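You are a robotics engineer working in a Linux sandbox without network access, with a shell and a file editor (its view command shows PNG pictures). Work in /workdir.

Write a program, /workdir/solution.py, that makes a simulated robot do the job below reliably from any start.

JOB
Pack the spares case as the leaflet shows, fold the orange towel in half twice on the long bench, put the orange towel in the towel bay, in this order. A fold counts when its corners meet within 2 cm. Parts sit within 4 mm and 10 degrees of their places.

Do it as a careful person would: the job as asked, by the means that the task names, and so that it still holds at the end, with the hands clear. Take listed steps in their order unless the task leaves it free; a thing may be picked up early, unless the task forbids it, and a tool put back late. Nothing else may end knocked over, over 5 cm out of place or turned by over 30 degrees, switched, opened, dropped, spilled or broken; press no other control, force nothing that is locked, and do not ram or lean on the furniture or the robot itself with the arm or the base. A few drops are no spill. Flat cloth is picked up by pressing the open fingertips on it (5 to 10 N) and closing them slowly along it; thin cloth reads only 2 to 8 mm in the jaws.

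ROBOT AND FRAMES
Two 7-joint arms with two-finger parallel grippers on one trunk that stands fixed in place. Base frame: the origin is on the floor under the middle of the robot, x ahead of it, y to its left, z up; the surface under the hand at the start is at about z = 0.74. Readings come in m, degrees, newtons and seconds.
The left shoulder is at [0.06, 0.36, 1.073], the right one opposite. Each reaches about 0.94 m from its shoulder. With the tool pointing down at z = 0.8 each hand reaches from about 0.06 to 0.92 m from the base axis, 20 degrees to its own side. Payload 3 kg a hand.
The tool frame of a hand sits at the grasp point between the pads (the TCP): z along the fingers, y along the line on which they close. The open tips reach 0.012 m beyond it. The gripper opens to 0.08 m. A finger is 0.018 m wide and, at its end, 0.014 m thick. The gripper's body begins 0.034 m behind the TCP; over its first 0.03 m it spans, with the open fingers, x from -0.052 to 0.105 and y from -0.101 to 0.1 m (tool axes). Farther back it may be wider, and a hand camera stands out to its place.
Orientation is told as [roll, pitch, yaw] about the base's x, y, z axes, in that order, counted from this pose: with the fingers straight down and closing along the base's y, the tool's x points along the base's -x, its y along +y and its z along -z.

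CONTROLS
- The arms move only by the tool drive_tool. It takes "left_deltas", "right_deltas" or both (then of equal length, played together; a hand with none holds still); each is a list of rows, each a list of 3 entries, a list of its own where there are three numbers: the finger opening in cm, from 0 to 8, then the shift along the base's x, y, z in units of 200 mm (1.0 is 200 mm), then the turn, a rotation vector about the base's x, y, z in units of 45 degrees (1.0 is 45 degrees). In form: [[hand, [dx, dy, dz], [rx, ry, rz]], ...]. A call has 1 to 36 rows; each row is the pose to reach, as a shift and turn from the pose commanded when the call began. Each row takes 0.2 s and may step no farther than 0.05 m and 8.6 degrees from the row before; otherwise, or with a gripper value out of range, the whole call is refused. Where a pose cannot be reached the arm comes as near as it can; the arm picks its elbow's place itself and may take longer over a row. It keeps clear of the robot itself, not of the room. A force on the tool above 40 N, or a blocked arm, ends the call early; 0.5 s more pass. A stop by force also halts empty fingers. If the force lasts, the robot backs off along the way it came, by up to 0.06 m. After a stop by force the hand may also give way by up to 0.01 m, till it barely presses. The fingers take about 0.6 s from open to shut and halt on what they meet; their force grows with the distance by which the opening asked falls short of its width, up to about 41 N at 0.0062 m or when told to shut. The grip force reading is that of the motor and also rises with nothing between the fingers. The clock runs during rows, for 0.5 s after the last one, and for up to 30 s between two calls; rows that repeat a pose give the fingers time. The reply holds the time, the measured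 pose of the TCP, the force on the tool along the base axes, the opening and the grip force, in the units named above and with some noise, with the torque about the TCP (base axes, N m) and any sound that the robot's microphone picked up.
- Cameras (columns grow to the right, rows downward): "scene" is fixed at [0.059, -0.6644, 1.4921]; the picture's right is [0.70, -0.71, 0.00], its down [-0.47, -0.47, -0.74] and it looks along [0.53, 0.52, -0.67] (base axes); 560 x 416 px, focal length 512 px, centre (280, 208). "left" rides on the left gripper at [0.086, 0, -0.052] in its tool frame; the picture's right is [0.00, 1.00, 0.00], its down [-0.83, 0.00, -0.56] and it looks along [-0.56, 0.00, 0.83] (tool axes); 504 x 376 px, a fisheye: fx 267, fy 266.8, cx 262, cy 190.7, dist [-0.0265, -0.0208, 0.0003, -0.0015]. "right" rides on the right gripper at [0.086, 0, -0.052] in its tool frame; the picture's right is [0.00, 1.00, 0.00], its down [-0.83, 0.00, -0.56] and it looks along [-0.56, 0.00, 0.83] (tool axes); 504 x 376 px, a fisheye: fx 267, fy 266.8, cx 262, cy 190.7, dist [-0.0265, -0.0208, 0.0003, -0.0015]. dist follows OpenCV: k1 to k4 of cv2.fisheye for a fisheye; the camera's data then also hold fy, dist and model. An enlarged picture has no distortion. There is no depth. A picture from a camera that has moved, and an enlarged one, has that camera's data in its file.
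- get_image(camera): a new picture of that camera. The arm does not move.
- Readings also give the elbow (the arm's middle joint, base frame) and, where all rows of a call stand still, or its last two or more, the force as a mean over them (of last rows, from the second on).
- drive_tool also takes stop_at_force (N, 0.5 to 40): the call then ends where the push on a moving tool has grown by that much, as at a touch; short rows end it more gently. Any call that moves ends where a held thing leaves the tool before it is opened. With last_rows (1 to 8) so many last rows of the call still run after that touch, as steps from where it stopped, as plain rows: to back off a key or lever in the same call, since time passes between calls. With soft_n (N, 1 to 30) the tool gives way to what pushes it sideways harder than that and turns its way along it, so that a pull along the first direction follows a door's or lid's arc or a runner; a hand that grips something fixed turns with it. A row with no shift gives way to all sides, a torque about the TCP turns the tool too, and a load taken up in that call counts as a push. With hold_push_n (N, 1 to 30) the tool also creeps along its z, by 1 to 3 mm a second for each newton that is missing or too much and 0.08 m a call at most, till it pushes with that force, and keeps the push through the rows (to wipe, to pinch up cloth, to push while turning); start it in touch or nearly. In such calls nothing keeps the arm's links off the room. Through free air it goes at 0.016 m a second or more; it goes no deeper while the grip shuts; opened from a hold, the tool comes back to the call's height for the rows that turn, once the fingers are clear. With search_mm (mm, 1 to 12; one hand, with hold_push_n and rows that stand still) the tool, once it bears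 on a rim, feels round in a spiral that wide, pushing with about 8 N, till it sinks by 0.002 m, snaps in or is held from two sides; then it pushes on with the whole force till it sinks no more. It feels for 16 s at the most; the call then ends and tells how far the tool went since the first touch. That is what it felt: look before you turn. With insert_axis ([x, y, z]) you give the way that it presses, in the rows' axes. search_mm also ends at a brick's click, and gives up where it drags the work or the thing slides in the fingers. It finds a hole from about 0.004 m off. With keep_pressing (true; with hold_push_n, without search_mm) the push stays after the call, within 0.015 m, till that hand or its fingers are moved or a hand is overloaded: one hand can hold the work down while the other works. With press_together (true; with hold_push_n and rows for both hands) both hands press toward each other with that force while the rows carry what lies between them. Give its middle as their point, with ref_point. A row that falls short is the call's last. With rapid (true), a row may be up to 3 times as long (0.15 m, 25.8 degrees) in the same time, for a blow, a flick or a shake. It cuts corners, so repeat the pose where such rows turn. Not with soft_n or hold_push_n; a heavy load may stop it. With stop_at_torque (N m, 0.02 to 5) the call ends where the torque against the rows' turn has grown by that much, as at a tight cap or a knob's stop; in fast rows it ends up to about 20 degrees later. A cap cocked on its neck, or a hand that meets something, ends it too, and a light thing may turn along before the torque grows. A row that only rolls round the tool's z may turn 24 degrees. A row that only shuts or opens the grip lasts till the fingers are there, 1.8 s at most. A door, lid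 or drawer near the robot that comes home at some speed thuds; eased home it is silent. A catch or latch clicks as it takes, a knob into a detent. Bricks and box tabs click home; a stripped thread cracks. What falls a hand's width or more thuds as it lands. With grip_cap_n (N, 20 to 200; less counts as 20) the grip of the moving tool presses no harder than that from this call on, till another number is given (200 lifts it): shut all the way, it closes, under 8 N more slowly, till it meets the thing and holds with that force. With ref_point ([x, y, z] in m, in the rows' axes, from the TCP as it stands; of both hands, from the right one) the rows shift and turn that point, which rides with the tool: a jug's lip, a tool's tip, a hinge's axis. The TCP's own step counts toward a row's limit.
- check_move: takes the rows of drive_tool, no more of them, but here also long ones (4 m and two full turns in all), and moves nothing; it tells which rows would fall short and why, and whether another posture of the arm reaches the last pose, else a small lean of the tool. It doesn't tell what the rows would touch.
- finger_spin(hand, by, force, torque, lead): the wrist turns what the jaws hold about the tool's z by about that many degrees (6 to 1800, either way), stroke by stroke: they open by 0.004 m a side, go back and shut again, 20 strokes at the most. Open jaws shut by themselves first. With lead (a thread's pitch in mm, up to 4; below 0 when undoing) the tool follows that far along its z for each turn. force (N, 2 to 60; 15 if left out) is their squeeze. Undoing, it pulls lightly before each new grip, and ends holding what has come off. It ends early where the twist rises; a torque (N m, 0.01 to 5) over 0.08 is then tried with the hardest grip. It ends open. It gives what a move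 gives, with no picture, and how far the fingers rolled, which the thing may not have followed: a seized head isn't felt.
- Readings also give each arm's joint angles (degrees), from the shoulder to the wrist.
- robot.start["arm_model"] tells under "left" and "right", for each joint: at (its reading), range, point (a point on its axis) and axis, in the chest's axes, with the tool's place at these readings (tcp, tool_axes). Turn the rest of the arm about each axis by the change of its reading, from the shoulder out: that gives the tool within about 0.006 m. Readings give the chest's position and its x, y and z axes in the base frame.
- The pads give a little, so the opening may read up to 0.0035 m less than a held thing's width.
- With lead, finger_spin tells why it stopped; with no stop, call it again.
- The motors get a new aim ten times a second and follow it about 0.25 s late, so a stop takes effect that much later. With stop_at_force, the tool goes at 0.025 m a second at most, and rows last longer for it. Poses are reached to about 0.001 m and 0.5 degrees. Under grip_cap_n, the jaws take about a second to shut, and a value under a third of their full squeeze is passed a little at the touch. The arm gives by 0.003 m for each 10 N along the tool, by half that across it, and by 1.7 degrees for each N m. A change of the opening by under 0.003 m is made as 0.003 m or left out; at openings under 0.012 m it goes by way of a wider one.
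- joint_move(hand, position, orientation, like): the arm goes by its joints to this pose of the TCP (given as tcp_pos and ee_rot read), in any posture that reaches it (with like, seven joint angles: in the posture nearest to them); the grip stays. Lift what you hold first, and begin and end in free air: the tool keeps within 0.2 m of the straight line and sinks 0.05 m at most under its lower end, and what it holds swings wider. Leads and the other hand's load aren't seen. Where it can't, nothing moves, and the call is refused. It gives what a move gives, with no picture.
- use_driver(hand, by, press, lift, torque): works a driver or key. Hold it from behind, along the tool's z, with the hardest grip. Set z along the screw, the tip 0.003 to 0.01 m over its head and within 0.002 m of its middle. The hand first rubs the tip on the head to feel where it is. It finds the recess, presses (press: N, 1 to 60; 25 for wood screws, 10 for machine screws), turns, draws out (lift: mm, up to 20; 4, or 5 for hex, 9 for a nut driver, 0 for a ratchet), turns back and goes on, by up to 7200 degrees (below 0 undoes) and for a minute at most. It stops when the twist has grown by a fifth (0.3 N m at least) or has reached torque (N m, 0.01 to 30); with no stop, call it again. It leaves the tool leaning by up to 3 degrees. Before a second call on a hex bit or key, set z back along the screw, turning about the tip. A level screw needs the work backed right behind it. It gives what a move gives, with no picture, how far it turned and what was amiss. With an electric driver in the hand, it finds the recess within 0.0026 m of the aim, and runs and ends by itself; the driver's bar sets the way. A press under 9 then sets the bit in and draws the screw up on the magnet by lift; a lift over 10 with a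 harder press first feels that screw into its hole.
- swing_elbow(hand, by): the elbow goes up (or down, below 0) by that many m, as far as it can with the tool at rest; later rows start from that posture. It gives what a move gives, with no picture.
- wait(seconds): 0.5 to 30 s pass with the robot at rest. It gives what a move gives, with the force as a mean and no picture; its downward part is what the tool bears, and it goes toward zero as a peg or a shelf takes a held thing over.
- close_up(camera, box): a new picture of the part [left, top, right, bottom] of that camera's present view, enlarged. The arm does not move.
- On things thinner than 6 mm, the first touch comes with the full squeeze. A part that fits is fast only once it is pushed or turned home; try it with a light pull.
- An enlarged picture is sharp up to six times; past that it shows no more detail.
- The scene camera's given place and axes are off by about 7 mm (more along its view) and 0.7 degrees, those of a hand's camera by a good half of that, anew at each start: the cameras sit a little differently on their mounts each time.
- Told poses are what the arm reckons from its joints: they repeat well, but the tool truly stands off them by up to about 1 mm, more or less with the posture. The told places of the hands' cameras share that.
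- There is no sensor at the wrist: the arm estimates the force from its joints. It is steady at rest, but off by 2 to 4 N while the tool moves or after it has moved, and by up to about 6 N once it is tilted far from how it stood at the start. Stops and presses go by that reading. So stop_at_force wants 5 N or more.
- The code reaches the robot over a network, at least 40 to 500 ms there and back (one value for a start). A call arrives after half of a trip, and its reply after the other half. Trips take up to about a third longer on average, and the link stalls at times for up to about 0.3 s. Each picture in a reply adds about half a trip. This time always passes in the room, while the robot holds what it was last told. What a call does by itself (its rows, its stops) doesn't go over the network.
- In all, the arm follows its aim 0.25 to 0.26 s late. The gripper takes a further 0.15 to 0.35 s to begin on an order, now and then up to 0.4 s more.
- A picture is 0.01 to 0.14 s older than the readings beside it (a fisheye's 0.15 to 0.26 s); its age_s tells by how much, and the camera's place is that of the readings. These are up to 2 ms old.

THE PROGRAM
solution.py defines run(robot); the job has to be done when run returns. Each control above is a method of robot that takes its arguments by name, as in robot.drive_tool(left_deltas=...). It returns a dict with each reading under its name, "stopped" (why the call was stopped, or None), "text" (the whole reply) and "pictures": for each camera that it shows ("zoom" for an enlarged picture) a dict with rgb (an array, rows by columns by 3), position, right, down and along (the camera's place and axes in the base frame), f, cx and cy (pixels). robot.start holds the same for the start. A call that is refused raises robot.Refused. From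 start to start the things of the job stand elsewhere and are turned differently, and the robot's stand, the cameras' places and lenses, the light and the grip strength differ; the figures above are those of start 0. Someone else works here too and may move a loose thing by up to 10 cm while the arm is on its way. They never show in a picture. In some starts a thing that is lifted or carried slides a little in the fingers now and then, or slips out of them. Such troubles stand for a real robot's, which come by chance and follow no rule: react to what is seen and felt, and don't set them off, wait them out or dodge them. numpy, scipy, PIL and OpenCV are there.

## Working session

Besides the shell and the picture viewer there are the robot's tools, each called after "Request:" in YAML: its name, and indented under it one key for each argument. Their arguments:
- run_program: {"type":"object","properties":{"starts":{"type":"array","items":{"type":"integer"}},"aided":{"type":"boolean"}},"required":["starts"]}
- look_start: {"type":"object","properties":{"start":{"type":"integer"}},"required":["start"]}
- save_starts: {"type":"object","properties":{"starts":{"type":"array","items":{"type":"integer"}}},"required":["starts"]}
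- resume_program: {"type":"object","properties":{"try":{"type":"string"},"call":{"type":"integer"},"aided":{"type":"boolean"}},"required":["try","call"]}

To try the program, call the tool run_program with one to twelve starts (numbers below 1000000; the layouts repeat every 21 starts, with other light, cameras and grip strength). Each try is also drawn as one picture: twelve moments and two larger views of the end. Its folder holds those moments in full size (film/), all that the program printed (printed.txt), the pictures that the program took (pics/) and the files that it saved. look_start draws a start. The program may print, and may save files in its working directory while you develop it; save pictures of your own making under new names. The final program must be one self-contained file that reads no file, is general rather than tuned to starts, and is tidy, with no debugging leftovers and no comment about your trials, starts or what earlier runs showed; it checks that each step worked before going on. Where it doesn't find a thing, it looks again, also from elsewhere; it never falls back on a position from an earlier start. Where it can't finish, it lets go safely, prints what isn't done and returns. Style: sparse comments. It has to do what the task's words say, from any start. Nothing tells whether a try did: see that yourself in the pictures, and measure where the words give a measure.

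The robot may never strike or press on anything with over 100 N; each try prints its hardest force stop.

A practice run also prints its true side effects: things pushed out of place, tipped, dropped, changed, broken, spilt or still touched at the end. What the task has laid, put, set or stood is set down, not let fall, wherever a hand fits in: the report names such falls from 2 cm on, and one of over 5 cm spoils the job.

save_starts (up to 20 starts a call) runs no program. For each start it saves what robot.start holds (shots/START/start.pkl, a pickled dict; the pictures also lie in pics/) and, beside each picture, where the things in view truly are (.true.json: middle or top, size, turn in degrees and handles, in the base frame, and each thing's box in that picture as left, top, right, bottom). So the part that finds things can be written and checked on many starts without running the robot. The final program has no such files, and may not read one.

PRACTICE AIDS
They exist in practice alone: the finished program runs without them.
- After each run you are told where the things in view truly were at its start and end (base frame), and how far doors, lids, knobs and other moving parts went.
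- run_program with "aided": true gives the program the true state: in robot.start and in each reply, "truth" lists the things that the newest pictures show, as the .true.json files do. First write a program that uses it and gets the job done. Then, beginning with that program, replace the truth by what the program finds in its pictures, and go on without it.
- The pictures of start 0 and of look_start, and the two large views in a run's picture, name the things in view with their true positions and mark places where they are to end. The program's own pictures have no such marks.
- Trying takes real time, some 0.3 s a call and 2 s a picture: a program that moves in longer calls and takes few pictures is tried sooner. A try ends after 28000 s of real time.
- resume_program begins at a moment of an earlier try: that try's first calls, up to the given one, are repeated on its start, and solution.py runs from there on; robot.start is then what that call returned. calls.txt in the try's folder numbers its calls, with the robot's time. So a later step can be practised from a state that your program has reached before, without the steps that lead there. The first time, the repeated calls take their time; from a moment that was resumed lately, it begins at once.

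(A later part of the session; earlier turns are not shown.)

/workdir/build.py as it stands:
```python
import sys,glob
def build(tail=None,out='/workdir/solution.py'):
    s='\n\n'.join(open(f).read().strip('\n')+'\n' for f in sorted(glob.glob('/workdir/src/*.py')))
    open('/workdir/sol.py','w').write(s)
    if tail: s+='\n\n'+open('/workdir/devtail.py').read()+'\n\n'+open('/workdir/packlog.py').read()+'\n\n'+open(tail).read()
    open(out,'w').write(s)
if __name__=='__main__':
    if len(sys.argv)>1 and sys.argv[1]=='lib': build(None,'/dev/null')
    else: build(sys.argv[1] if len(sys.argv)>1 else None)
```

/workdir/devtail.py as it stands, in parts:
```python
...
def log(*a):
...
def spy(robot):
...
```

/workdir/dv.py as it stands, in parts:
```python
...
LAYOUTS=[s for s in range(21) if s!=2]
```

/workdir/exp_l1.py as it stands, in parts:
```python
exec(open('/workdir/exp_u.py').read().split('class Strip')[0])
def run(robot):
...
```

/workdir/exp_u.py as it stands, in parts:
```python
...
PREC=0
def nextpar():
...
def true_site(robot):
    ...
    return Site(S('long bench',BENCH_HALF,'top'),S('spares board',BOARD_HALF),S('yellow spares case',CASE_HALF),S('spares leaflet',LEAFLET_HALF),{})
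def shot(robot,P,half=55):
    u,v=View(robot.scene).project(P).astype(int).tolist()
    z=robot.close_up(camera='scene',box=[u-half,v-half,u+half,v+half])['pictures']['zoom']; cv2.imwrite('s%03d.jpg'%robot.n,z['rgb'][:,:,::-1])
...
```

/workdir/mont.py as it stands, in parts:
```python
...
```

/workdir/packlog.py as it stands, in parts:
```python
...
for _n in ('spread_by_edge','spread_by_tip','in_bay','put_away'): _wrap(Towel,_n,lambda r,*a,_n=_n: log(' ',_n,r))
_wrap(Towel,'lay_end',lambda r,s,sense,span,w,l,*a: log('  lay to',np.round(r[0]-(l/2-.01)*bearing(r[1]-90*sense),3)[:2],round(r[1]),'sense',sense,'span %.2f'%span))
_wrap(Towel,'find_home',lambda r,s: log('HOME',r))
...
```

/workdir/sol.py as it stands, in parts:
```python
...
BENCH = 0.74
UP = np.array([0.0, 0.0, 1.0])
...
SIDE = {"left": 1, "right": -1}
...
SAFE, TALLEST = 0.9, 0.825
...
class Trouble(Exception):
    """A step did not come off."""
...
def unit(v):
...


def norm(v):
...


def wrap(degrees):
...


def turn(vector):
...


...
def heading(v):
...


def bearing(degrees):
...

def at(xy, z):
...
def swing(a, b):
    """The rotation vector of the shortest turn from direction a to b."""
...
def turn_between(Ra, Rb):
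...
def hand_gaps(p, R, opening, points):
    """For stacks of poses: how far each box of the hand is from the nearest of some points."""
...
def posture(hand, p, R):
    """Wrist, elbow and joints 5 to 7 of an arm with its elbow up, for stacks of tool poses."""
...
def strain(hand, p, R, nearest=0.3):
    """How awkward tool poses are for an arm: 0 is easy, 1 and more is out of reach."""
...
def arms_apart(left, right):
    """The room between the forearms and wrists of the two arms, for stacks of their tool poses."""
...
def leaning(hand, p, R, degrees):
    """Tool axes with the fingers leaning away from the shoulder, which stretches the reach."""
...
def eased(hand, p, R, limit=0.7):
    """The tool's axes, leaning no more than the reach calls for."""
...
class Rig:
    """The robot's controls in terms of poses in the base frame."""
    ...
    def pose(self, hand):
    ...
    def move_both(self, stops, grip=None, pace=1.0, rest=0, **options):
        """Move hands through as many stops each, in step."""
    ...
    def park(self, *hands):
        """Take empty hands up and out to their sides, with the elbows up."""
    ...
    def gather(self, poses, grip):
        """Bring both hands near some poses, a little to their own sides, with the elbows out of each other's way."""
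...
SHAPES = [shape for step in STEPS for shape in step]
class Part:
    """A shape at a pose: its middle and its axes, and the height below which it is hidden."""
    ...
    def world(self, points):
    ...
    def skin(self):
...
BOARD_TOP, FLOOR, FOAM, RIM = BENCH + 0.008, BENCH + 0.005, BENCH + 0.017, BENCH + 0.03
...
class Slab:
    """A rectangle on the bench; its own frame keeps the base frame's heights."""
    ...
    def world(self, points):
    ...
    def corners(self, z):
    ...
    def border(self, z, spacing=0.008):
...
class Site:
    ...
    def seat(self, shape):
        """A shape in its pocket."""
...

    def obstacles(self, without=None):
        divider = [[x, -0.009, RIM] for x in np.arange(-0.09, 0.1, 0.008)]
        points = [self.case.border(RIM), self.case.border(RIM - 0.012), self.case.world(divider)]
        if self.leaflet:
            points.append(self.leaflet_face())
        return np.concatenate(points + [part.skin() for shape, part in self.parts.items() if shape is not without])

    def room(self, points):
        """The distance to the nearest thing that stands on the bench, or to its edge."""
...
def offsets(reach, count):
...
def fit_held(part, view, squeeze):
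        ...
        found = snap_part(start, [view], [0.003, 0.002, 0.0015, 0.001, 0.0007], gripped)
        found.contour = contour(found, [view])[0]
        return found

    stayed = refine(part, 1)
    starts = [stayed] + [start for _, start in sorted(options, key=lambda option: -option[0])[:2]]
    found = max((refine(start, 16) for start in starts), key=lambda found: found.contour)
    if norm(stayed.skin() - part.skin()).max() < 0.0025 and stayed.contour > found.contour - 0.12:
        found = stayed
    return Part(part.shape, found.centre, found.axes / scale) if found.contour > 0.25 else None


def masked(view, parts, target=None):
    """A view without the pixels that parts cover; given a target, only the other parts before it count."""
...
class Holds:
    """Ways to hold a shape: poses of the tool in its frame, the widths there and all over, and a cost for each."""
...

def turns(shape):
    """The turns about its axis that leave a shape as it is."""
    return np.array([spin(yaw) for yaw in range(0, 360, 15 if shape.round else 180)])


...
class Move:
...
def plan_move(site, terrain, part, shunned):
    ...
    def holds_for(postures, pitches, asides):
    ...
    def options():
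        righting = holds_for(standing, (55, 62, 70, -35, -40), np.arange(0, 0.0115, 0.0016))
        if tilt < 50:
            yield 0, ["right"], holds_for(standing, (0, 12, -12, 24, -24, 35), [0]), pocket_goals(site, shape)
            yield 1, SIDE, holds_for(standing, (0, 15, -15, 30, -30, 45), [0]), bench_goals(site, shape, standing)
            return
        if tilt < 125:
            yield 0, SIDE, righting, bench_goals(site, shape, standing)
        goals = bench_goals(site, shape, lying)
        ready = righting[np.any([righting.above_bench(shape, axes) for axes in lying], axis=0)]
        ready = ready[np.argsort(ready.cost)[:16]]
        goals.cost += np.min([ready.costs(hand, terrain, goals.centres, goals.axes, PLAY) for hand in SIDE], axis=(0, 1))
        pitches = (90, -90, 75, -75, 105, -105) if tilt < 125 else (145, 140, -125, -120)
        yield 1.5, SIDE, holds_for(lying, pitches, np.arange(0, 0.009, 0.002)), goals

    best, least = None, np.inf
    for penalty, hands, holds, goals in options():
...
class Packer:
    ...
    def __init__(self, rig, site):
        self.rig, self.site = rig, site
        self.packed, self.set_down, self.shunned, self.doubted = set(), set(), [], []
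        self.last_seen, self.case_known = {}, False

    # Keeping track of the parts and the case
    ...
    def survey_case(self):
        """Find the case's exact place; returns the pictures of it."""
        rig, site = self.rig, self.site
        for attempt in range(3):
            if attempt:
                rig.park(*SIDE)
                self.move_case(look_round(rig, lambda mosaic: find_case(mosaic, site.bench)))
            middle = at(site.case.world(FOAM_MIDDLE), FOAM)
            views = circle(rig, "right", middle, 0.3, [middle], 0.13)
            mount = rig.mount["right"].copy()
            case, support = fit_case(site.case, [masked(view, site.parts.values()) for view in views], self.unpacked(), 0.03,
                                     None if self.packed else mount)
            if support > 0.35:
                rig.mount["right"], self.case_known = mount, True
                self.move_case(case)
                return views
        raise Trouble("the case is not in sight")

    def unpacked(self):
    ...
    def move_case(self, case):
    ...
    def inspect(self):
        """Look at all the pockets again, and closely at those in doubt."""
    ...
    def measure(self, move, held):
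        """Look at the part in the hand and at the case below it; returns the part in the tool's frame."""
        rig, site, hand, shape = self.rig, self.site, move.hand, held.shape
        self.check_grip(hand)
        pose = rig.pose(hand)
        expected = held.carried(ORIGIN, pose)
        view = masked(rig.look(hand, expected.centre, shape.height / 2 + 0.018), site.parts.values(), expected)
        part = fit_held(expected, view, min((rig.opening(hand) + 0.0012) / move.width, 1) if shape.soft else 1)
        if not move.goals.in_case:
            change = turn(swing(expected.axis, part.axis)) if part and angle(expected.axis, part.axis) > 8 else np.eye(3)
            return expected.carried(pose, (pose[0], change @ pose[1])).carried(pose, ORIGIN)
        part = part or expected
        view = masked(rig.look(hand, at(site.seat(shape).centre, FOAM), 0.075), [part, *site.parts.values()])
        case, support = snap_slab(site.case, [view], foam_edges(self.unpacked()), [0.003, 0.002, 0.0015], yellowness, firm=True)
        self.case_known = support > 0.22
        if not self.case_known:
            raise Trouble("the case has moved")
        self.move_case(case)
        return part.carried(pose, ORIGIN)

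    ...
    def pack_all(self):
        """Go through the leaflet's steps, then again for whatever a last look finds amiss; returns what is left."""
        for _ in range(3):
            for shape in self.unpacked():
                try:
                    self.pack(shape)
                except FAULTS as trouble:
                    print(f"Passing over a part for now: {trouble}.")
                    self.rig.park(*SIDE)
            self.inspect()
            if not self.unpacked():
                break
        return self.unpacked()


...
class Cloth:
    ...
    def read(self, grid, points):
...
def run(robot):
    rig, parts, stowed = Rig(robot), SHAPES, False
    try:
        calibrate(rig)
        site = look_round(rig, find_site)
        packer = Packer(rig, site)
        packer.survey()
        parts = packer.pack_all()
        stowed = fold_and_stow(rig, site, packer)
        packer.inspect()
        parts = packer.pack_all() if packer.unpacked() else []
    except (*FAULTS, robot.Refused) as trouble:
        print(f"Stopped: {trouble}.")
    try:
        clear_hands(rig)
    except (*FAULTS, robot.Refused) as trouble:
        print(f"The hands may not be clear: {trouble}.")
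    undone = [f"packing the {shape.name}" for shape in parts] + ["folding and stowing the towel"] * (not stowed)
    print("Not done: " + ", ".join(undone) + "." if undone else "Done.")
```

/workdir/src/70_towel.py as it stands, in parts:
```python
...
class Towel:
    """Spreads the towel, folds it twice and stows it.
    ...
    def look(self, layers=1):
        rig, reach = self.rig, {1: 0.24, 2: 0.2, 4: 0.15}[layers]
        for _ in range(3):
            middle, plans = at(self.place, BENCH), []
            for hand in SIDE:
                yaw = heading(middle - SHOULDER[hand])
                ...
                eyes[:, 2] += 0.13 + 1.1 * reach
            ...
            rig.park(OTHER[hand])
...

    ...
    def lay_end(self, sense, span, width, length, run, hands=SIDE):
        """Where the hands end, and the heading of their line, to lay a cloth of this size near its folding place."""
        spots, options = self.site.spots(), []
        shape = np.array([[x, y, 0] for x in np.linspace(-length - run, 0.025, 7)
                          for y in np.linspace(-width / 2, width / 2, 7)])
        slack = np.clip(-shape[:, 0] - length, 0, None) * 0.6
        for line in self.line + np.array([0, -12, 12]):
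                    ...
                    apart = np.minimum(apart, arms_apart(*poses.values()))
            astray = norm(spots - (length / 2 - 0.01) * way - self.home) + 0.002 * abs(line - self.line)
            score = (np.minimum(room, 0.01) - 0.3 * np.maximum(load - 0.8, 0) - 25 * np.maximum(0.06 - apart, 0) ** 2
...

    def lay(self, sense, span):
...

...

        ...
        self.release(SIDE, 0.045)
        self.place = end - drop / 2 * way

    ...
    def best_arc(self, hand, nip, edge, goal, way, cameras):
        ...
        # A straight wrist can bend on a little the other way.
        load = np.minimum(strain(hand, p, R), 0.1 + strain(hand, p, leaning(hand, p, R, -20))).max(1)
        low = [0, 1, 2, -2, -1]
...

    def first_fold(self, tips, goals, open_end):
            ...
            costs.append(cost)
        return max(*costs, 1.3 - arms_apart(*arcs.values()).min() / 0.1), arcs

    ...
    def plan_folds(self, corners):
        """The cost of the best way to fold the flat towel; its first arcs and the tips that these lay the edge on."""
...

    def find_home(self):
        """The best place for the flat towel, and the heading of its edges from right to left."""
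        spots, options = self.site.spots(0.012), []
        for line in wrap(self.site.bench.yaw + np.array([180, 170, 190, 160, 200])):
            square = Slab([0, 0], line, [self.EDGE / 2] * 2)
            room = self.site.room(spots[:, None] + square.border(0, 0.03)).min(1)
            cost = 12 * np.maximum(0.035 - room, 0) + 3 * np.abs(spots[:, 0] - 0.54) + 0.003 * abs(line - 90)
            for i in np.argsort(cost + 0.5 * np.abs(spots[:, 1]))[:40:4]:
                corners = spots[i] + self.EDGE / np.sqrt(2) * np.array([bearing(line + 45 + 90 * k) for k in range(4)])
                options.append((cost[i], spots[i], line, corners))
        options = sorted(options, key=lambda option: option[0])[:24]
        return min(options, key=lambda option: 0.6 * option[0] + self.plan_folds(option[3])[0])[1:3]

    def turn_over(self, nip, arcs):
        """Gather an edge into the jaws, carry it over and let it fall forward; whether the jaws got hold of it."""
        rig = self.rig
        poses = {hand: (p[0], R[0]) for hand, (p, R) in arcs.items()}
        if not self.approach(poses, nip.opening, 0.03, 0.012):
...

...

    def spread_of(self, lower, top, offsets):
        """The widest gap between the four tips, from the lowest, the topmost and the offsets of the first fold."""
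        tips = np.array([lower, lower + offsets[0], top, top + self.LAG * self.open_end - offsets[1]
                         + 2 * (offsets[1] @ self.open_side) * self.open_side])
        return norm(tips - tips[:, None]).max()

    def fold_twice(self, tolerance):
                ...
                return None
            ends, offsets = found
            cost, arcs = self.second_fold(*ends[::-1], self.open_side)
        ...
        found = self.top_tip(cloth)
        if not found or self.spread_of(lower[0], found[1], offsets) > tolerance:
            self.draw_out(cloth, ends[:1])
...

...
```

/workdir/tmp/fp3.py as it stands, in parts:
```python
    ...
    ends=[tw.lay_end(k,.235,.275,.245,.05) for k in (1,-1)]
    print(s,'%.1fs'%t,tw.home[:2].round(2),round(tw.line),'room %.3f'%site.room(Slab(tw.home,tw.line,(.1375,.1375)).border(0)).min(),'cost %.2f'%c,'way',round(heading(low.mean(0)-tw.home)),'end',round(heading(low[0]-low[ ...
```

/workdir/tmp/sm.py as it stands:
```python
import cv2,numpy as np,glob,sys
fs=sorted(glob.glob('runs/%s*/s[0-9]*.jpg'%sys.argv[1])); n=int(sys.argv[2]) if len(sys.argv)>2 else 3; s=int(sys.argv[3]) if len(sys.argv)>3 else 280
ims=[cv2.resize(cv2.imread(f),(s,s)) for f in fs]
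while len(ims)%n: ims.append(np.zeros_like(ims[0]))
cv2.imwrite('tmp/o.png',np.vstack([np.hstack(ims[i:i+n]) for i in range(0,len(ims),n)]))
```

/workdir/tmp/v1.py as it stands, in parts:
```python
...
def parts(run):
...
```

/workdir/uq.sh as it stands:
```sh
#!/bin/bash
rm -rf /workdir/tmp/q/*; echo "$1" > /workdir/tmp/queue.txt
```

Request:
resume_program:
  try: "042_start9"
  call: 109
  aided: true

```text
start 9: the program ran to its end; ended at 474 s after 86 calls; force stops 0; side effects: none; picture: runs/083_start9/film.png
truly, at the start (base frame, m): yellow spares case middle [0.558, -0.391, 0.755], turned 151.0 degrees; green grease pot middle [0.566, 0.243, 0.764], turned -78.0 degrees; orange seal pot middle [0.381, 0.262, 0.768], turned 109.0 degrees; blue line spool middle [0.468, 0.208, 0.758], turned 162.0 degrees; teal defog bottle middle [0.602, 0.368, 0.782], turned -58.0 degrees; marker beacon middle [0.501, 0.358, 0.779], turned -4.0 degrees; black valve stopper middle [0.367, 0.369, 0.763], turned -6.0 degrees; brass valve insert middle [0.429, 0.359, 0.76], turned 31.0 degrees; pink mouthpiece middle [0.636, 0.189, 0.751], turned -3.0 degrees; purple torch battery middle [0.614, 0.323, 0.78], turned -50.0 degrees; inflator nipple middle [0.319, 0.325, 0.748], turned 18.0 degrees; orange towel middle [0.592, 0.026, 0.762], its own corners [[0.563, -0.016, 0.743], [0.512, 0.073, 0.743], [0.547, 0.085, 0.785], [0.673, -0.084, 0.743]], 29% lying open; long bench top [0.699, -0.54, 0.74], turned -90.0 degrees; towel bay top [0.519, -0.463, 0.745], turned 151.0 degrees; spares board middle [0.498, 0.3, 0.748], turned -90.0 degrees
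truly, at the end (base frame, m): yellow spares case middle [0.558, -0.391, 0.755], turned 151.0 degrees; green grease pot middle [0.566, 0.243, 0.764], turned -78.0 degrees; orange seal pot middle [0.381, 0.262, 0.768], turned 109.0 degrees; blue line spool middle [0.468, 0.208, 0.758], turned 162.0 degrees; teal defog bottle middle [0.602, 0.368, 0.782], turned -58.0 degrees; marker beacon middle [0.501, 0.358, 0.779], turned -4.0 degrees; black valve stopper middle [0.367, 0.369, 0.763], turned -6.0 degrees; brass valve insert middle [0.429, 0.359, 0.76], turned 31.0 degrees; pink mouthpiece middle [0.636, 0.189, 0.751], turned -3.0 degrees; purple torch battery middle [0.614, 0.323, 0.78], turned -50.0 degrees; inflator nipple middle [0.319, 0.325, 0.748], turned 18.0 degrees; orange towel middle [0.553, -0.009, 0.744], its own corners [[0.687, 0.125, 0.743], [0.419, 0.13, 0.747], [0.418, -0.148, 0.745], [0.669, -0.142, 0.743]], 96% lying open; long bench top [0.699, -0.54, 0.74], turned -90.0 degrees; towel bay top [0.519, -0.463, 0.745], turned 151.0 degrees; spares board middle [0.498, 0.3, 0.748], turned -90.0 degrees; spares leaflet middle [0.938, -0.09, 0.873], turned -83.0 degrees
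```

```bash
cd /workdir && grep -v 'lift\|unwind' runs/083*/log.txt | cut -c1-260; python3 tmp/sm.py 083 3 330
```

```text
[4] HOME (array([ 1., -0.,  1.]), np.float64(90.0))
[13]   lay to [ 1. -0.] 90 sense -1 span 0.23
[19] 1 [(18, 42), (30, 22), (0, 21)] TRUE d [267 268 269 279 383 383] z [3 3 3 3] corners [[41.0, -134.0], [40.0, 134.0], [-226.0, -142.0], [-229.0, 137.0]] centre [-92.  -1.   3.]
[28]   lay to [ 1. -0.] 90 sense 1 span 0.23
[33] 0 [(18, 42), (30, 22), (0, 21)] TRUE d [267 268 274 278 381 388] z [4 3 3 3] corners [[31.0, -135.0], [28.0, 133.0], [-243.0, -144.0], [-239.0, 134.0]] centre [-106.   -6.    3.]
[41]   lay to [ 1. -0.] 90 sense -1 span 0.23
[46] 1 [(30, 45), (45, 22), (0, 20)] TRUE d [265 267 268 277 380 382] z [3 3 3 3] corners [[42.0, 131.0], [41.0, -136.0], [-224.0, -140.0], [-226.0, 137.0]] centre [-92.  -1.   3.]
[54]   lay to [ 1. -0.] 90 sense 1 span 0.23
[59] 0 [(60, 50), (25, 24), (0, 20)] TRUE d [246 265 266 278 373 373] z [3 4 4 3] corners [[39.0, -122.0], [38.0, 124.0], [-227.0, 140.0], [-227.0, -138.0]] centre [-95.  -0.   5.]
[67]   lay to [ 1. -0.] 90 sense -1 span 0.23
[72] 1 [(60, 50), (25, 24), (0, 20)] TRUE d [270 270 271 275 383 385] z [3 3 3 3] corners [[45.0, -134.0], [43.0, 136.0], [-226.0, -137.0], [-227.0, 138.0]] centre [-92.   1.   3.]
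[80]   lay to [ 1. -0.] 90 sense 1 span 0.23
[85] 0 [(30, 45), (45, 22), (0, 20)] TRUE d [251 268 268 278 369 383] z [3 7 5 3] corners [[24.0, -132.0], [42.0, 135.0], [-227.0, -138.0], [-226.0, 140.0]] centre [-92.   1.   4.]
```

View /workdir/tmp/o.png

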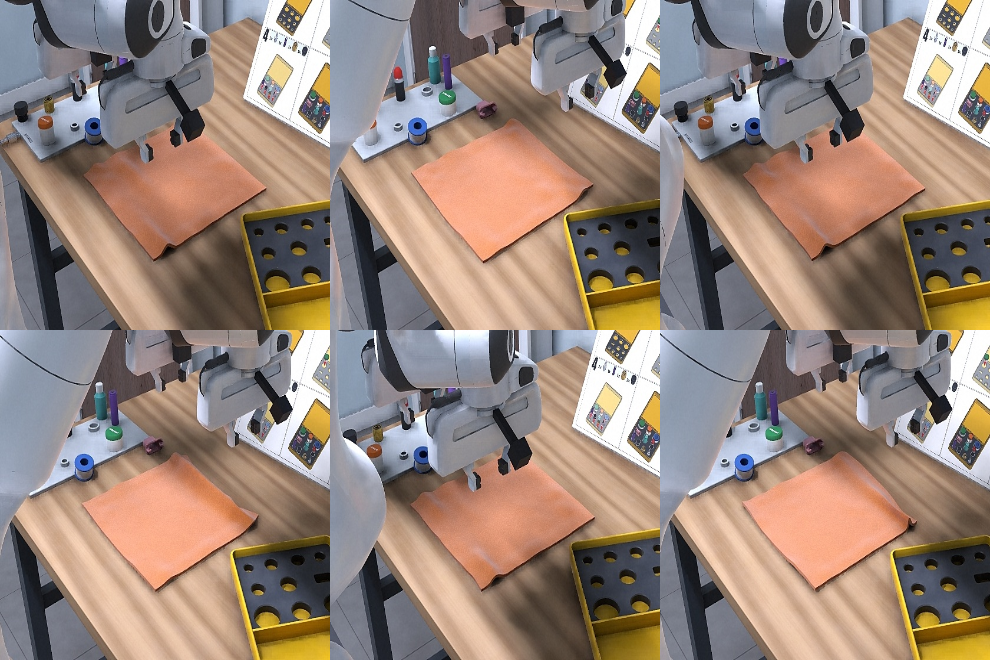

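```bash
cd /workdir && python3 - <<'E'
p='src/70_towel.py'; s=open(p).read()
s=s.replace("np.linspace(-length - run, 0.025, 7)","np.linspace(0.015 - length - run, 0.04, 7)").replace("slack = np.clip(-shape[:, 0] - length, 0, None) * 0.6","slack = np.clip(0.015 - shape[:, 0] - length, 0, None) * 0.6").replace("(length / 2 - 0.01) * way - self.home","(length / 2 - 0.028) * way - self.home").replace("self.place = end - drop / 2 * way","self.place = end - 0.095 * way")
open(p,'w').write(s)
p='src/30_site.py'; s=open(p).read()
s=s.replace('''        points = [self.case.border(RIM), self.case.border(RIM - 0.012), self.case.world(divider)]
''','''        points = [self.case.border(RIM), self.case.border(RIM - 0.012), self.case.world(divider)]
        points += [Slab(self.board.centre, self.board.yaw, self.board.half - inset).border(BOARD_TOP) for inset in (0, 0.02)]
''').replace("def obstacles(self, without=None):","def obstacles(self):").replace("[part.skin() for shape, part in self.parts.items() if shape is not without]","[part.skin() for part in self.parts.values()]")
open(p,'w').write(s)
E
grep -n 'obstacles(' src/*.py; sed -i 's/(l\/2-.01)/(l\/2-.028)/' packlog.py; sed -i 's/e-.1125\*/e-.0945*/' tmp/fp3.py; python3 build.py lib >/dev/null; cat > tmp/fp4.py <<'E'
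import sys,time; sys.path.insert(0,'/workdir')
from dv import *
from sol import *
s=int(sys.argv[1])
run,site,M=pickle.load(open('/workdir/tmp/sites.pkl','rb'))[s]
site.parts={sh:site.seat(sh) for sh in SHAPES}; site.towel=np.zeros((1,3)); tw=Towel(None,site)
sq=lambda c,l: c+.275/2**.5*np.array([bearing(l+45+90*k) for k in range(4)])
print('home',tw.home,tw.line)
rec=[]
f1,f2=tw.first_fold,tw.second_fold
tw.first_fold=lambda *a:(lambda r:(rec.append(r[0]),r)[1])(f1(*a)); tw.second_fold=lambda *a:(lambda r:(rec.append(r[0]),r)[1])(f2(*a))
for l in eval(sys.argv[2]):
  for dx,dy in eval(sys.argv[3]):
    c=tw.home+[dx,dy,0]; rec.clear(); cost,(arcs,low)=tw.plan_folds(sq(c,l))
    print(l,c[:2].round(3),'room %.3f'%site.room(Slab(c,l,(.1375,.1375)).border(0)).min(),'%.2f'%cost,'way',round(heading(low.mean(0)-c)),np.round(rec,2).reshape(-1,2).tolist())
E
python3 tmp/fp4.py 15 "(115,125,135)" "[(0,0),(.02,.02),(.04,.0),(.02,-.03),(-.02,0)]"; python3 tmp/fp4.py 4 "(90,85)" "[(0,0),(.02,0),(.04,0),(.06,0),(.04,-.01),(0,-.01),(0,.01)]"
```

```text
src/30_site.py:57:    def obstacles(self):
src/70_towel.py:42:        self.obstacles = site.obstacles()
src/70_towel.py:453:        self.obstacles = self.site.obstacles()
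home [ 0.576 -0.016  0.74 ] 134.3913012571286
115 [ 0.576 -0.016] room -0.024 1.19 way 25 [[1.17, 0.7], [1.17, 1.09], [1.13, 1.48], [1.14, 1.06]]
115 [0.596 0.004] room 0.004 1.08 way -155 [[1.05, 0.7], [1.11, 1.05], [1.43, 1.54], [1.43, 1.42]]
115 [ 0.616 -0.016] room 0.005 0.98 way -155 [[0.95, 0.7], [0.95, 0.88], [1.54, 1.66], [1.55, 1.59]]
115 [ 0.596 -0.046] room -0.031 1.05 way -155 [[1.05, 0.69], [1.01, 0.88], [1.21, 1.64], [1.22, 1.21]]
115 [ 0.556 -0.016] room -0.038 1.05 way 25 [[1.17, 0.9], [1.17, 1.39], [1.0, 1.02], [1.0, 1.0]]
125 [ 0.576 -0.016] room -0.007 1.10 way -145 [[1.07, 0.6], [1.12, 0.85], [1.25, 0.6], [1.22, 0.6], [1.29, 1.56], [1.33, 1.47], [1.74, 0.69], [1.65, 0.64]]
125 [0.596 0.004] room 0.020 1.14 way -145 [[1.11, 0.6], [1.15, 0.85], [1.28, 0.6], [1.25, 0.6], [1.59, 1.17], [1.63, 1.02], [1.81, 0.73], [1.71, 0.64]]
125 [ 0.616 -0.016] room 0.016 1.17 way -145 [[1.16, 0.93], [1.12, 1.0], [1.43, 0.6], [1.43, 0.6], [1.69, 1.37], [1.73, 1.05], [2.11, 0.98], [2.02, 0.69]]
125 [ 0.596 -0.046] room -0.014 1.21 way -145 [[1.16, 0.91], [1.19, 1.0], [1.42, 0.6], [1.42, 0.6], [1.35, 1.55], [1.39, 1.54], [2.11, 0.9], [2.02, 0.69]]
125 [ 0.556 -0.016] room -0.021 1.04 way -145 [[1.01, 0.72], [1.05, 1.29], [1.12, 0.6], [1.12, 0.6], [1.1, 1.27], [1.13, 1.25], [1.55, 0.68], [1.47, 0.63]]
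135 [ 0.576 -0.016] room 0.012 0.99 way 135 [[1.23, 0.83], [1.24, 1.0], [1.12, 0.6], [0.96, 0.6], [1.4, 1.14], [1.47, 1.08], [1.64, 0.64], [1.58, 0.61]]
135 [0.596 0.004] room 0.040 1.16 way 135 [[1.19, 0.92], [1.2, 1.0], [1.16, 0.6], [1.13, 0.6], [1.7, 0.76], [1.77, 0.99], [1.73, 0.69], [1.66, 0.64]]
135 [ 0.616 -0.016] room 0.022 1.27 way -135 [[1.21, 1.37], [1.22, 1.0], [1.32, 0.6], [1.32, 0.6], [1.79, 0.87], [1.86, 1.0], [2.03, 0.69], [1.96, 0.69]]
135 [ 0.596 -0.046] room 0.005 1.33 way 135 [[1.26, 1.28], [1.28, 1.17], [1.3, 0.6], [1.3, 0.6], [1.44, 1.4], [1.51, 1.05], [2.0, 0.69], [1.95, 0.64]]
135 [ 0.556 -0.016] room -0.002 1.16 way 135 [[1.22, 0.7], [1.24, 0.9], [1.13, 0.6], [1.2, 0.6], [1.21, 1.11], [1.27, 1.14], [1.45, 0.64], [1.4, 0.6]]
home [0.588 0.056 0.74 ] 80.32985856809586
90 [0.588 0.056] room -0.004 1.03 way 0 [[0.79, 1.43], [1.07, 1.37], [1.0, 0.69], [1.0, 1.0]]
90 [0.608 0.056] room -0.002 1.15 way 0 [[0.79, 1.41], [1.18, 1.34], [1.11, 0.75], [1.11, 1.0]]
90 [0.628 0.056] room -0.000 1.13 way 0 [[0.82, 1.39], [1.13, 1.3], [1.16, 0.74], [1.08, 0.91]]
90 [0.648 0.056] room 0.002 1.43 way 180 [[1.31, 1.37], [1.39, 1.25], [1.47, 0.7], [1.51, 1.0]]
90 [0.628 0.046] room -0.010 1.14 way 0 [[1.11, 1.34], [1.23, 1.32], [1.12, 0.82], [1.09, 0.97]]
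90 [0.588 0.046] room -0.014 1.17 way 0 [[1.0, 1.29], [1.41, 1.25], [1.21, 0.76], [1.12, 0.99]]
90 [0.588 0.066] room 0.006 1.04 way 0 [[0.63, 1.37], [1.0, 1.15], [1.0, 0.7], [1.0, 1.0]]
85 [0.588 0.056] room 0.007 0.93 way -5 [[0.71, 1.37], [0.96, 1.24], [0.9, 0.61], [0.81, 0.95]]
85 [0.608 0.056] room 0.009 1.00 way -5 [[0.69, 1.33], [0.96, 1.27], [0.97, 0.64], [0.97, 0.69]]
85 [0.628 0.056] room 0.011 1.03 way -5 [[0.68, 1.37], [0.9, 1.15], [1.0, 0.66], [1.0, 0.78]]
85 [0.648 0.056] room 0.013 1.22 way 175 [[1.12, 1.34], [1.12, 1.17], [1.25, 0.69], [1.28, 0.93]]
85 [0.628 0.046] room 0.001 1.06 way -5 [[0.7, 1.43], [1.23, 1.37], [1.02, 0.73], [1.04, 0.85]]
85 [0.588 0.046] room -0.003 0.93 way -5 [[0.68, 1.4], [1.0, 1.33], [0.9, 0.68], [0.9, 0.96]]
85 [0.588 0.066] room 0.010 0.82 way -5 [[0.76, 1.38], [0.68, 1.36], [0.79, 0.6], [0.79, 0.94]]
```

```bash
cd /workdir && cat > tmp/fp5.py <<'E'
import sys,time; sys.path.insert(0,'/workdir')
from dv import *
from sol import *
s=int(sys.argv[1])
run,site,M=pickle.load(open('/workdir/tmp/sites.pkl','rb'))[s]
site.parts={sh:site.seat(sh) for sh in SHAPES}; site.towel=np.zeros((1,3)); Towel.find_home=lambda s:(0,0); tw=Towel(None,site)
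sq=lambda c,l: c+.275/2**.5*np.array([bearing(l+45+90*k) for k in range(4)])
f1=tw.first_fold
def g(tips,goals,oe):
    c,arcs=f1(tips,goals,oe); print('  way',round(heading((goals-tips).sum(0))),'end',round(heading(oe)),'cost %.2f'%c,'apart',(arms_apart(*arcs.values())*1000).round()[[0,1,4,6,8,9]])
    for h,(p,R) in arcs.items():
        _,_,span,q5,q6,q7=posture(h,p,R); T=np.array([(span-.62)/.09,1+(.3-span)/.1,(q5-45)/70,(29-q6)/32,(q6-115)/40,(np.abs(q7+45)-115)/42]); k=T.max(1).argmax()
        G=hand_gaps(p,R,.05,tw.obstacles); print('      ',h,'pitch %.0f'%np.degrees(np.arcsin(R[0][2,0])),'roll %.0f'%np.degrees(np.arcsin(abs(R[-1][2,1]))),['far','near','q5','q6lo','q6hi','q7'][k],'%.2f at %d'%(T.max(),T[k].argmax()),'gap %.3f pose %d box %d'%(G.min(),*np.unravel_index(G.argmin(),G.shape)))
    return c,arcs
tw.first_fold=g
for x,y,l in eval(sys.argv[2]):
    print(x,y,l,'room %.3f'%site.room(Slab([x,y],l,(.1375,.1375)).border(0)).min()); tw.plan_folds(sq(at([x,y],BENCH),l))
E
python3 tmp/fp5.py 15 "[(.596,.004,135),(.606,0,125),(.615,0,115)]" | grep -A2 'room\|way -1[2-6][0-9] \|way 13' | head -70
```

```text
0.596 0.004 135 room 0.040
  way -135 end 135 cost 1.19 apart [ 99. 100.  88.  53.  21.  24.]
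       left pitch -0 roll 30 q5 0.14 at 8 gap 0.052 pose 8 box 1
       right pitch -0 roll 30 q7 1.22 at 9 gap 0.059 pose 8 box 7
  way -135 end -45 cost 1.20 apart [ 99. 100.  87.  50.  17.  19.]
       left pitch -0 roll 30 q5 0.11 at 8 gap 0.060 pose 1 box 4
       right pitch -0 roll 30 q7 1.16 at 9 gap 0.048 pose 8 box 7
  way 135 end 45 cost 1.16 apart [99. 99. 90. 59. 14. 15.]
       left pitch -0 roll 30 q7 1.17 at 9 gap 0.006 pose 8 box 4
       right pitch 0 roll 22 q6lo 0.06 at 0 gap 0.017 pose 0 box 4
  way 135 end -135 cost 1.13 apart [99. 99. 91. 61. 17. 19.]
       left pitch -0 roll 30 q7 1.24 at 9 gap 0.006 pose 8 box 4
       right pitch 0 roll 22 q6lo 0.06 at 0 gap 0.017 pose 0 box 4
--
0.606 0 125 room 0.026
  way -145 end 125 cost 1.14 apart [105. 105. 104.  80.  41.  43.]
       left pitch -0 roll 30 q5 0.30 at 8 gap 0.035 pose 8 box 4
       right pitch -0 roll 30 q7 1.42 at 9 gap 0.038 pose 2 box 7
  way -145 end -55 cost 1.16 apart [105. 105. 103.  76.  34.  36.]
       left pitch -0 roll 30 q5 0.26 at 8 gap 0.053 pose 8 box 4
       right pitch -0 roll 30 q7 1.35 at 9 gap 0.038 pose 2 box 7
--
0.615 0 115 room 0.015
  way -155 end 115 cost 1.10 apart [105. 105. 105. 105.  20. 106.]
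       left pitch -0 roll 22 q5 0.30 at 8 gap 0.021 pose 8 box 4
       right pitch 0 roll 30 q5 1.83 at 9 gap 0.012 pose 1 box 7
  way -155 end -65 cost 0.91 apart [105. 105. 105. 105.  88.  81.]
       left pitch -0 roll 30 q5 0.43 at 8 gap 0.021 pose 8 box 4
       right pitch 0 roll 30 q5 1.02 at 9 gap 0.012 pose 1 box 7
```

```bash
cd /workdir && cat > exp_k1.py <<'E'
exec(open('/workdir/exp_u.py').read().split('def shot')[0]); del PREC
def run(robot):
    robot=spy(robot); rig=Rig(robot); site=true_site(robot); site.towel=np.zeros((1,3)); Towel.find_home=lambda s:(0,0); tw=Towel(rig,site)
    sq=lambda c,l: c+.275/2**.5*np.array([bearing(l+45+90*k) for k in range(4)])
    f1=tw.first_fold; P=[]
    tw.first_fold=lambda t,g,oe:(lambda r:(P.append((r[0],round(heading((g-t).sum(0))),r[1])),r)[1])(f1(t,g,oe))
    rig.park(*SIDE)
    for x,y,l in nextpar():
        P.clear(); tw.plan_folds(sq(at([x,y],BENCH),l))
        for cost,way,arcs in P[::2]:
            if cost>1.5: continue
            poses={h:(p[0],R[0]) for h,(p,R) in arcs.items()}
            rig.gather(poses,.05); st=rig.move_both({h:[(at(p,SAFE),eased(h,at(p,SAFE),R)),(at(p,.87),R)] for h,(p,R) in poses.items()})
            d={}
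            for h,(p,R) in arcs.items():
                p0,R0=rig.pose(h); d[h+'_deltas']=[[5,((a-p0)/.2).tolist(),(np.degrees(turn_between(R0,b))/45).tolist()] for a,b in zip(p,R)]
            t=robot.check_move(**d)['text']
            log(x,y,l,'way',way,'cost %.2f'%cost,st,'|',t.replace('\n',' ')[:420])
            rig.park(*SIDE)
E
./uq.sh "[[(.596,.004,135),(.606,0,125),(.615,0,115),(.59,0,115),(.64,.01,117),(.615,.02,135),(.585,-.01,125)]]"; python3 build.py exp_k1.py
```

```text
(no output)
```

Request:
run_program:
  starts: [15]
  aided: true

```text
start 15: the program ran to its end; ended at 159 s after 57 calls; force stops 0; side effects: none; picture: runs/084_start15/film.png
truly, at the start (base frame, m): yellow spares case middle [0.858, -0.28, 0.755], turned -118.0 degrees; green grease pot middle [0.264, 0.14, 0.761], turned 101.0 degrees; orange seal pot middle [0.45, 0.052, 0.755], turned 46.0 degrees; blue line spool middle [0.537, 0.216, 0.761], turned -76.0 degrees; teal defog bottle middle [0.414, 0.23, 0.782], turned -98.0 degrees; marker beacon middle [0.471, 0.376, 0.771], turned -22.0 degrees; black valve stopper middle [0.33, 0.158, 0.763], turned -45.0 degrees; brass valve insert middle [0.467, 0.163, 0.76], turned -180.0 degrees; pink mouthpiece middle [0.342, 0.11, 0.767], turned -138.0 degrees; purple torch battery middle [0.4, 0.299, 0.772], turned 90.0 degrees; inflator nipple middle [0.332, 0.228, 0.761], turned 133.0 degrees; orange towel middle [0.683, 0.076, 0.764], its own corners [[0.704, 0.031, 0.743], [0.601, 0.037, 0.753], [0.591, 0.103, 0.771], [0.776, 0.043, 0.748]], 27% lying open; long bench top [1.159, -0.241, 0.74], turned -45.0 degrees; towel bay top [0.931, -0.318, 0.745], turned -118.0 degrees; spares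 board middle [0.435, 0.209, 0.748], turned -45.0 degrees; spares leaflet middle [0.904, 0.315, 0.873], turned -48.0 degrees
truly, at the end (base frame, m): yellow spares case middle [0.858, -0.28, 0.755], turned -118.0 degrees; green grease pot middle [0.264, 0.14, 0.761], turned 101.0 degrees; orange seal pot middle [0.45, 0.052, 0.755], turned 46.0 degrees; blue line spool middle [0.537, 0.216, 0.761], turned -76.0 degrees; teal defog bottle middle [0.414, 0.23, 0.782], turned -98.0 degrees; marker beacon middle [0.471, 0.376, 0.771], turned -22.0 degrees; black valve stopper middle [0.33, 0.158, 0.763], turned -45.0 degrees; brass valve insert middle [0.467, 0.163, 0.76], turned -180.0 degrees; pink mouthpiece middle [0.342, 0.11, 0.767], turned -138.0 degrees; purple torch battery middle [0.4, 0.299, 0.772], turned 90.0 degrees; inflator nipple middle [0.332, 0.228, 0.761], turned 133.0 degrees; orange towel middle [0.683, 0.076, 0.764], its own corners [[0.704, 0.031, 0.743], [0.601, 0.037, 0.753], [0.591, 0.103, 0.771], [0.776, 0.043, 0.748]], 27% lying open; long bench top [1.159, -0.241, 0.74], turned -45.0 degrees; towel bay top [0.931, -0.318, 0.745], turned -118.0 degrees; door lever middle [0.529, 0.828, 1.021], turned to -0.0 degrees (shut 0.0, open 40.0); door middle [0.325, 1.032, 0.999], turned to 0.0 degrees (shut 0.0, open 100.0)
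truly, parts that move: door lever turns from 0 (shut) to 40 (open) degrees: -0 at the start, -0 to -0 on the way, -0 at the end; door turns from 0 (shut) to 100 (open) degrees: 0 at the start, 0 to 0 on the way, 0 at the end
```

```bash
cd /workdir && grep -v unwind runs/084*/log.txt | cut -c1-480
```

```text
[6] 0.596 0.004 135 way -135 cost 1.19 None | every row is in reach
[11] 0.596 0.004 135 way 135 cost 1.16 None | every row is in reach
[15] 0.606 0 125 way -145 cost 1.14 None | every row is in reach
[18]   SHORT run [('left', 'row 4: the arm is stretched; short by 0.004 m and 2.0 degrees')]
[19] 0.606 0 125 way 125 cost 1.29 out of reach | left hand would fall short: row 1, 2 (row 1: the arm is stretched; short by 0.077 m and 0.0 degrees; another posture of the arm reaches the last pose)
[23] 0.615 0 115 way -155 cost 1.10 None | every row is in reach
[27] 0.59 0 115 way -155 cost 0.75 None | every row is in reach
[31] 0.59 0 115 way 25 cost 1.35 None | right hand would fall short: row 9, 10 (row 9: the arm is stretched; short by 0.005 m and 1.0 degrees; no clear posture reaches the last pose from here; it does with the tool turned by [13.0, -27.0, 0.0] degrees about the base axes)
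[35] 0.64 0.01 117 way -153 cost 1.24 None | right hand would fall short: row 1, 2 (row 1: the arm is stretched; short by 0.076 m and 0.0 degrees; another posture of the arm reaches the last pose)
[38]   SHORT run [('right', 'row 4: the arm is stretched; short by 0.008 m and 4.0 degrees')]
[39] 0.615 0.02 135 way -135 cost 1.34 out of reach | left hand would fall short: row 9, 10 (row 9: the arm would meet the other arm; short by 0.016 m and 2.0 degrees; another posture of the arm reaches the last pose) right hand would fall short: row 1, 2 (row 1: the arm is stretched; short by 0.1 m and 4.0 degrees; another posture of the arm reaches the last pose)
[44] 0.615 0.02 135 way 135 cost 1.20 None | every row is in reach
[48] 0.585 -0.01 125 way -145 cost 1.09 None | every row is in reach
[52] 0.585 -0.01 125 way 125 cost 1.26 None | every row is in reach
[56] 0.585 -0.01 125 way 35 cost 1.41 None | right hand would fall short: row 9, 10 (row 9: the arm is stretched; short by 0.01 m and 1.0 degrees; no clear posture reaches the last pose from here; it does with the tool turned by [17.0, -25.0, 0.0] degrees about the base axes)
```

```bash
cd /workdir && python3 - <<'E'
p='src/70_towel.py'; s=open(p).read()
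s=s.replace("0.1 + strain(hand, p, leaning(hand, p, R, -20))).max(1)","strain(hand, p, leaning(hand, p, R, -20)) - 0.05).max(1)")
s=s.replace("1.3 - arms_apart(*arcs.values()).min() / 0.1","1.09 - arms_apart(*arcs.values()).min() / 0.15")
a=s.index("    def find_home(self):"); b=s.index("    def turn_over(")
s=s[:a]+'''    def find_home(self):
        """The best place for the flat towel, and the heading of its edges from right to left."""
        def effort(option, errors):
            cost, spot, line = option
            squares = [Slab(spot + error, line, [self.EDGE / 2] * 2).corners(BENCH)[[0, 2, 6, 4]] for error in errors]
            return 0.6 * cost + np.mean([self.plan_folds(square)[0] for square in squares])

        spots, options = self.site.spots(0.012), []
        for line in wrap(self.site.bench.yaw + np.array([180, 170, 190, 160, 200])):
            room = self.site.room(spots[:, None] + Slab([0, 0], line, [self.EDGE / 2] * 2).border(0, 0.03)).min(1)
            cost = 12 * np.maximum(0.035 - room, 0) + 3 * np.abs(spots[:, 0] - 0.54) + 0.005 * abs(line - 90)
            options += [(cost[i], spots[i], line) for i in np.argsort(cost + 0.5 * np.abs(spots[:, 1]))[:40:4]]
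        options = sorted(options, key=lambda option: option[0])[:24]
        options = sorted(options, key=lambda option: effort(option, np.zeros((1, 3))))[:6]
        return min(options, key=lambda option: effort(option, offsets(0.008, 2)))[1:]

'''+s[b:]
s=s.replace('''    def spread_of(self, lower, top, offsets):''','''    def spread_of(self, lower, top, misfits):''').replace("and the offsets of the first fold","and the misfits of the first fold").replace('''lower + offsets[0], top, top + self.LAG * self.open_end - offsets[1]
                         + 2 * (offsets[1] @''','''lower + misfits[0], top, top + self.LAG * self.open_end - misfits[1]
                         + 2 * (misfits[1] @''').replace("ends, offsets = found","ends, misfits = found").replace("found[1], offsets) > tolerance","found[1], misfits) > tolerance")
open(p,'w').write(s)

p='src/50_planning.py'; s=open(p).read()
s=s.replace('''def turns(shape):''','''def end_holds(shape):
    """The holds on a lying shape's two ends."""
    downs = [[1.0, 0, 0]] if shape.round else [[0, 1.0, 0], [0, -1.0, 0]]
    options = list(itertools.product(downs, (UP, -UP), (0, 0.004, 0.008), (0, -0.004, 0.004)))
    R = np.array([np.c_[np.cross(across, down), across, down] for down, across, _, _ in options])
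    p = np.array([axes @ [aside, 0, -back] for axes, (_, _, back, aside) in zip(R, options)])
    width = np.full(len(p), shape.height)
    return Holds(p, R, width, width, 30 * norm(p))


def turns(shape):''')
s=s.replace('''        yield 1.5, SIDE, holds_for(lying, pitches, np.arange(0, 0.009, 0.002)), goals
''','''        yield 1.5, SIDE, holds_for(lying, pitches, np.arange(0, 0.009, 0.002)), goals
        yield 2, SIDE, end_holds(shape), goals
''')
open(p,'w').write(s)

p='src/55_packing.py'; s=open(p).read()
s=s.replace('''        self.last_seen, self.case_known = {}, False
''','''        self.last_seen, self.case_known, self.rechecked = {}, False, set()
''')
s=s.replace('''        self.case_known = support > 0.22
        if not self.case_known:
            raise Trouble("the case has moved")
        self.move_case(case)
''','''        if support > 0.22:
            self.move_case(case)
        elif support < 0.1 or shape not in self.rechecked:
            self.rechecked.add(shape)
            self.case_known = False
            raise Trouble("the case may have moved")
''')
s=s.replace('''        for _ in range(3):
            for shape in self.unpacked():
                try:''','''        for attempt in range(3):
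            wanted = self.unpacked()
            for shape in wanted:
                try:''').replace('''            if not self.unpacked():
                break
        return self.unpacked()''','''            if not self.unpacked() or (attempt and self.unpacked() == wanted):
                break
        return self.unpacked()''')
open(p,'w').write(s)

p='src/40_finding.py'; s=open(p).read()
s=s.replace('''        found = stayed
    return Part(part.shape, found.centre, found.axes / scale) if found.contour > 0.25 else None''','''        found = stayed
    # One picture shows a swing poorly, so some of it is discounted.
    swung = swing(part.axis, found.axis)
    axes = turn(-unit(swung) * min(norm(swung) / 2, 0.1)) @ (found.axes / scale)
    return Part(part.shape, found.centre, axes) if found.contour > 0.25 else None''')
open(p,'w').write(s)

p='src/90_job.py'; s=open(p).read()
s=s.replace('''        packer.inspect()
        parts = packer.pack_all() if packer.unpacked() else []
''','''        if not parts:
            packer.inspect()
            parts = packer.pack_all() if packer.unpacked() else []
''')
open(p,'w').write(s)
E
python3 build.py lib >/dev/null; cat > tmp/fp3.py <<'E'
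import sys,time; sys.path.insert(0,'/workdir')
from dv import *
from sol import *
for s in (eval(sys.argv[1]) if len(sys.argv)>1 else LAYOUTS):
    run,site,M=pickle.load(open('/workdir/tmp/sites.pkl','rb'))[s]
    site.parts={sh:site.seat(sh) for sh in SHAPES}; site.towel=np.zeros((1,3)); t=time.time(); tw=Towel(None,site); t=time.time()-t
    sq=lambda c,l: c+.275/2**.5*np.array([bearing(l+45+90*k) for k in range(4)])
    c,(arcs,low)=tw.plan_folds(sq(tw.home,tw.line)); rng=np.random.default_rng(0); out=[]
    for k in (1,-1):
        e,l=tw.lay_end(k,.235,.275,.245,.05); m=e-.0945*bearing(l-90*k)
        J=[tw.plan_folds(sq(m+at(rng.normal(0,.007,2),0),l+rng.normal(0,2)))[0] for _ in range(5)]
        out.append((np.round((m-tw.home)[:2]*1000).astype(int).tolist(),round(l-tw.line),np.round(np.sort(J),2)[[0,2,4]].tolist()))
    print(s,'%.0fs'%t,tw.home[:2].round(2),round(tw.line),'room %.3f'%site.room(Slab(tw.home,tw.line,(.1375,.1375)).border(0)).min(),'%.2f'%c,'way',round(heading(low.mean(0)-tw.home)),*out,flush=True)
E
(python3 tmp/fp3.py "[15,4,14,20,0,3,12,13,1,5]" > tmp/a.txt & python3 tmp/fp3.py "[6,7,8,9,10,11,16,17,18,19]" > tmp/b.txt; wait); cat tmp/a.txt tmp/b.txt
```

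```text
15 20s [ 0.58 -0.02] 134 room 0.013 0.98 way 134 ([16, 15], 0, [1.0, 1.05, 1.13]) ([-13, 12], 0, [0.76, 0.91, 1.02])
4 9s [0.54 0.08] 90 room 0.003 1.04 way 0 ([26, -1], 0, [0.91, 1.0, 1.04]) ([4, 1], 0, [0.95, 1.04, 1.04])
14 11s [ 0.54 -0.16] 90 room 0.031 0.92 way 0 ([41, 15], 0, [0.96, 1.41, 1.51]) ([4, 0], 0, [0.89, 0.95, 1.03])
20 12s [ 0.54 -0.17] 90 room 0.024 0.88 way 0 ([28, -8], 12, [1.18, 1.41, 1.5]) ([4, -2], 0, [0.87, 0.9, 1.04])
0 9s [ 0.54 -0.05] 100 room 0.012 0.75 way 10 ([-3, -4], 0, [0.66, 0.75, 1.03]) ([3, -2], 0, [0.68, 0.72, 0.79])
3 11s [0.55 0.04] 90 room 0.003 0.73 way 0 ([-1, 6], 0, [0.73, 0.76, 0.8]) ([7, 6], 0, [0.74, 0.83, 0.92])
12 9s [ 0.54 -0.1 ] 90 room 0.015 0.74 way 0 ([26, 0], 0, [0.77, 0.81, 0.89]) ([4, 0], 0, [0.72, 0.74, 0.77])
13 11s [ 0.54 -0.03] 90 room 0.032 0.65 way 180 ([-4, 3], 0, [0.63, 0.63, 0.67]) ([4, 3], 0, [0.63, 0.65, 0.85])
1 10s [ 0.55 -0.11] 90 room 0.034 0.63 way -180 ([14, 11], 0, [0.64, 0.67, 0.74]) ([7, -2], 0, [0.63, 0.63, 0.66])
5 9s [ 0.54 -0.11] 90 room 0.036 0.63 way 180 ([26, 12], 0, [0.63, 0.63, 0.75]) ([4, -3], 0, [0.63, 0.7, 0.73])
6 10s [ 0.54 -0.09] 90 room 0.036 0.63 way -180 ([11, 18], 0, [0.69, 0.7, 0.79]) ([4, 3], 0, [0.63, 0.63, 0.66])
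7 11s [ 0.53 -0.06] 90 room 0.039 0.71 way 0 ([23, -6], 0, [0.72, 0.84, 1.03]) ([1, -6], 0, [0.7, 0.72, 0.82])
8 10s [ 0.54 -0.12] 90 room 0.046 0.72 way -180 ([26, 24], 0, [0.63, 0.63, 0.74]) ([4, -6], 0, [0.68, 0.7, 0.73])
9 11s [ 0.54 -0.  ] 90 room 0.047 0.63 way -180 ([-4, -6], 0, [0.63, 0.63, 0.63]) ([4, -6], 0, [0.63, 0.63, 0.63])
10 12s [ 0.54 -0.12] 90 room 0.035 0.71 way -180 ([26, 24], 0, [0.65, 0.74, 0.8]) ([4, -6], 0, [0.69, 0.71, 0.8])
11 11s [ 0.54 -0.06] 90 room 0.037 0.71 way -180 ([11, -6], 0, [0.69, 0.89, 0.94]) ([4, -6], 0, [0.68, 0.86, 0.93])
16 10s [ 0.54 -0.11] 90 room 0.036 0.63 way -180 ([26, 12], 0, [0.63, 0.7, 0.8]) ([4, -3], 0, [0.63, 0.67, 0.7])
17 10s [ 0.54 -0.12] 90 room 0.045 0.70 way -180 ([26, 24], 0, [0.66, 0.69, 0.8]) ([4, -6], 0, [0.67, 0.73, 0.73])
18 10s [ 0.53 -0.1 ] 90 room 0.031 0.71 way 0 ([23, 30], 0, [0.73, 0.76, 0.84]) ([1, 0], 0, [0.67, 0.71, 0.73])
19 10s [ 0.54 -0.09] 80 room 0.028 0.90 way 170 ([12, 4], 0, [0.73, 0.91, 0.94]) ([3, 2], 0, [0.72, 0.91, 0.95])
```

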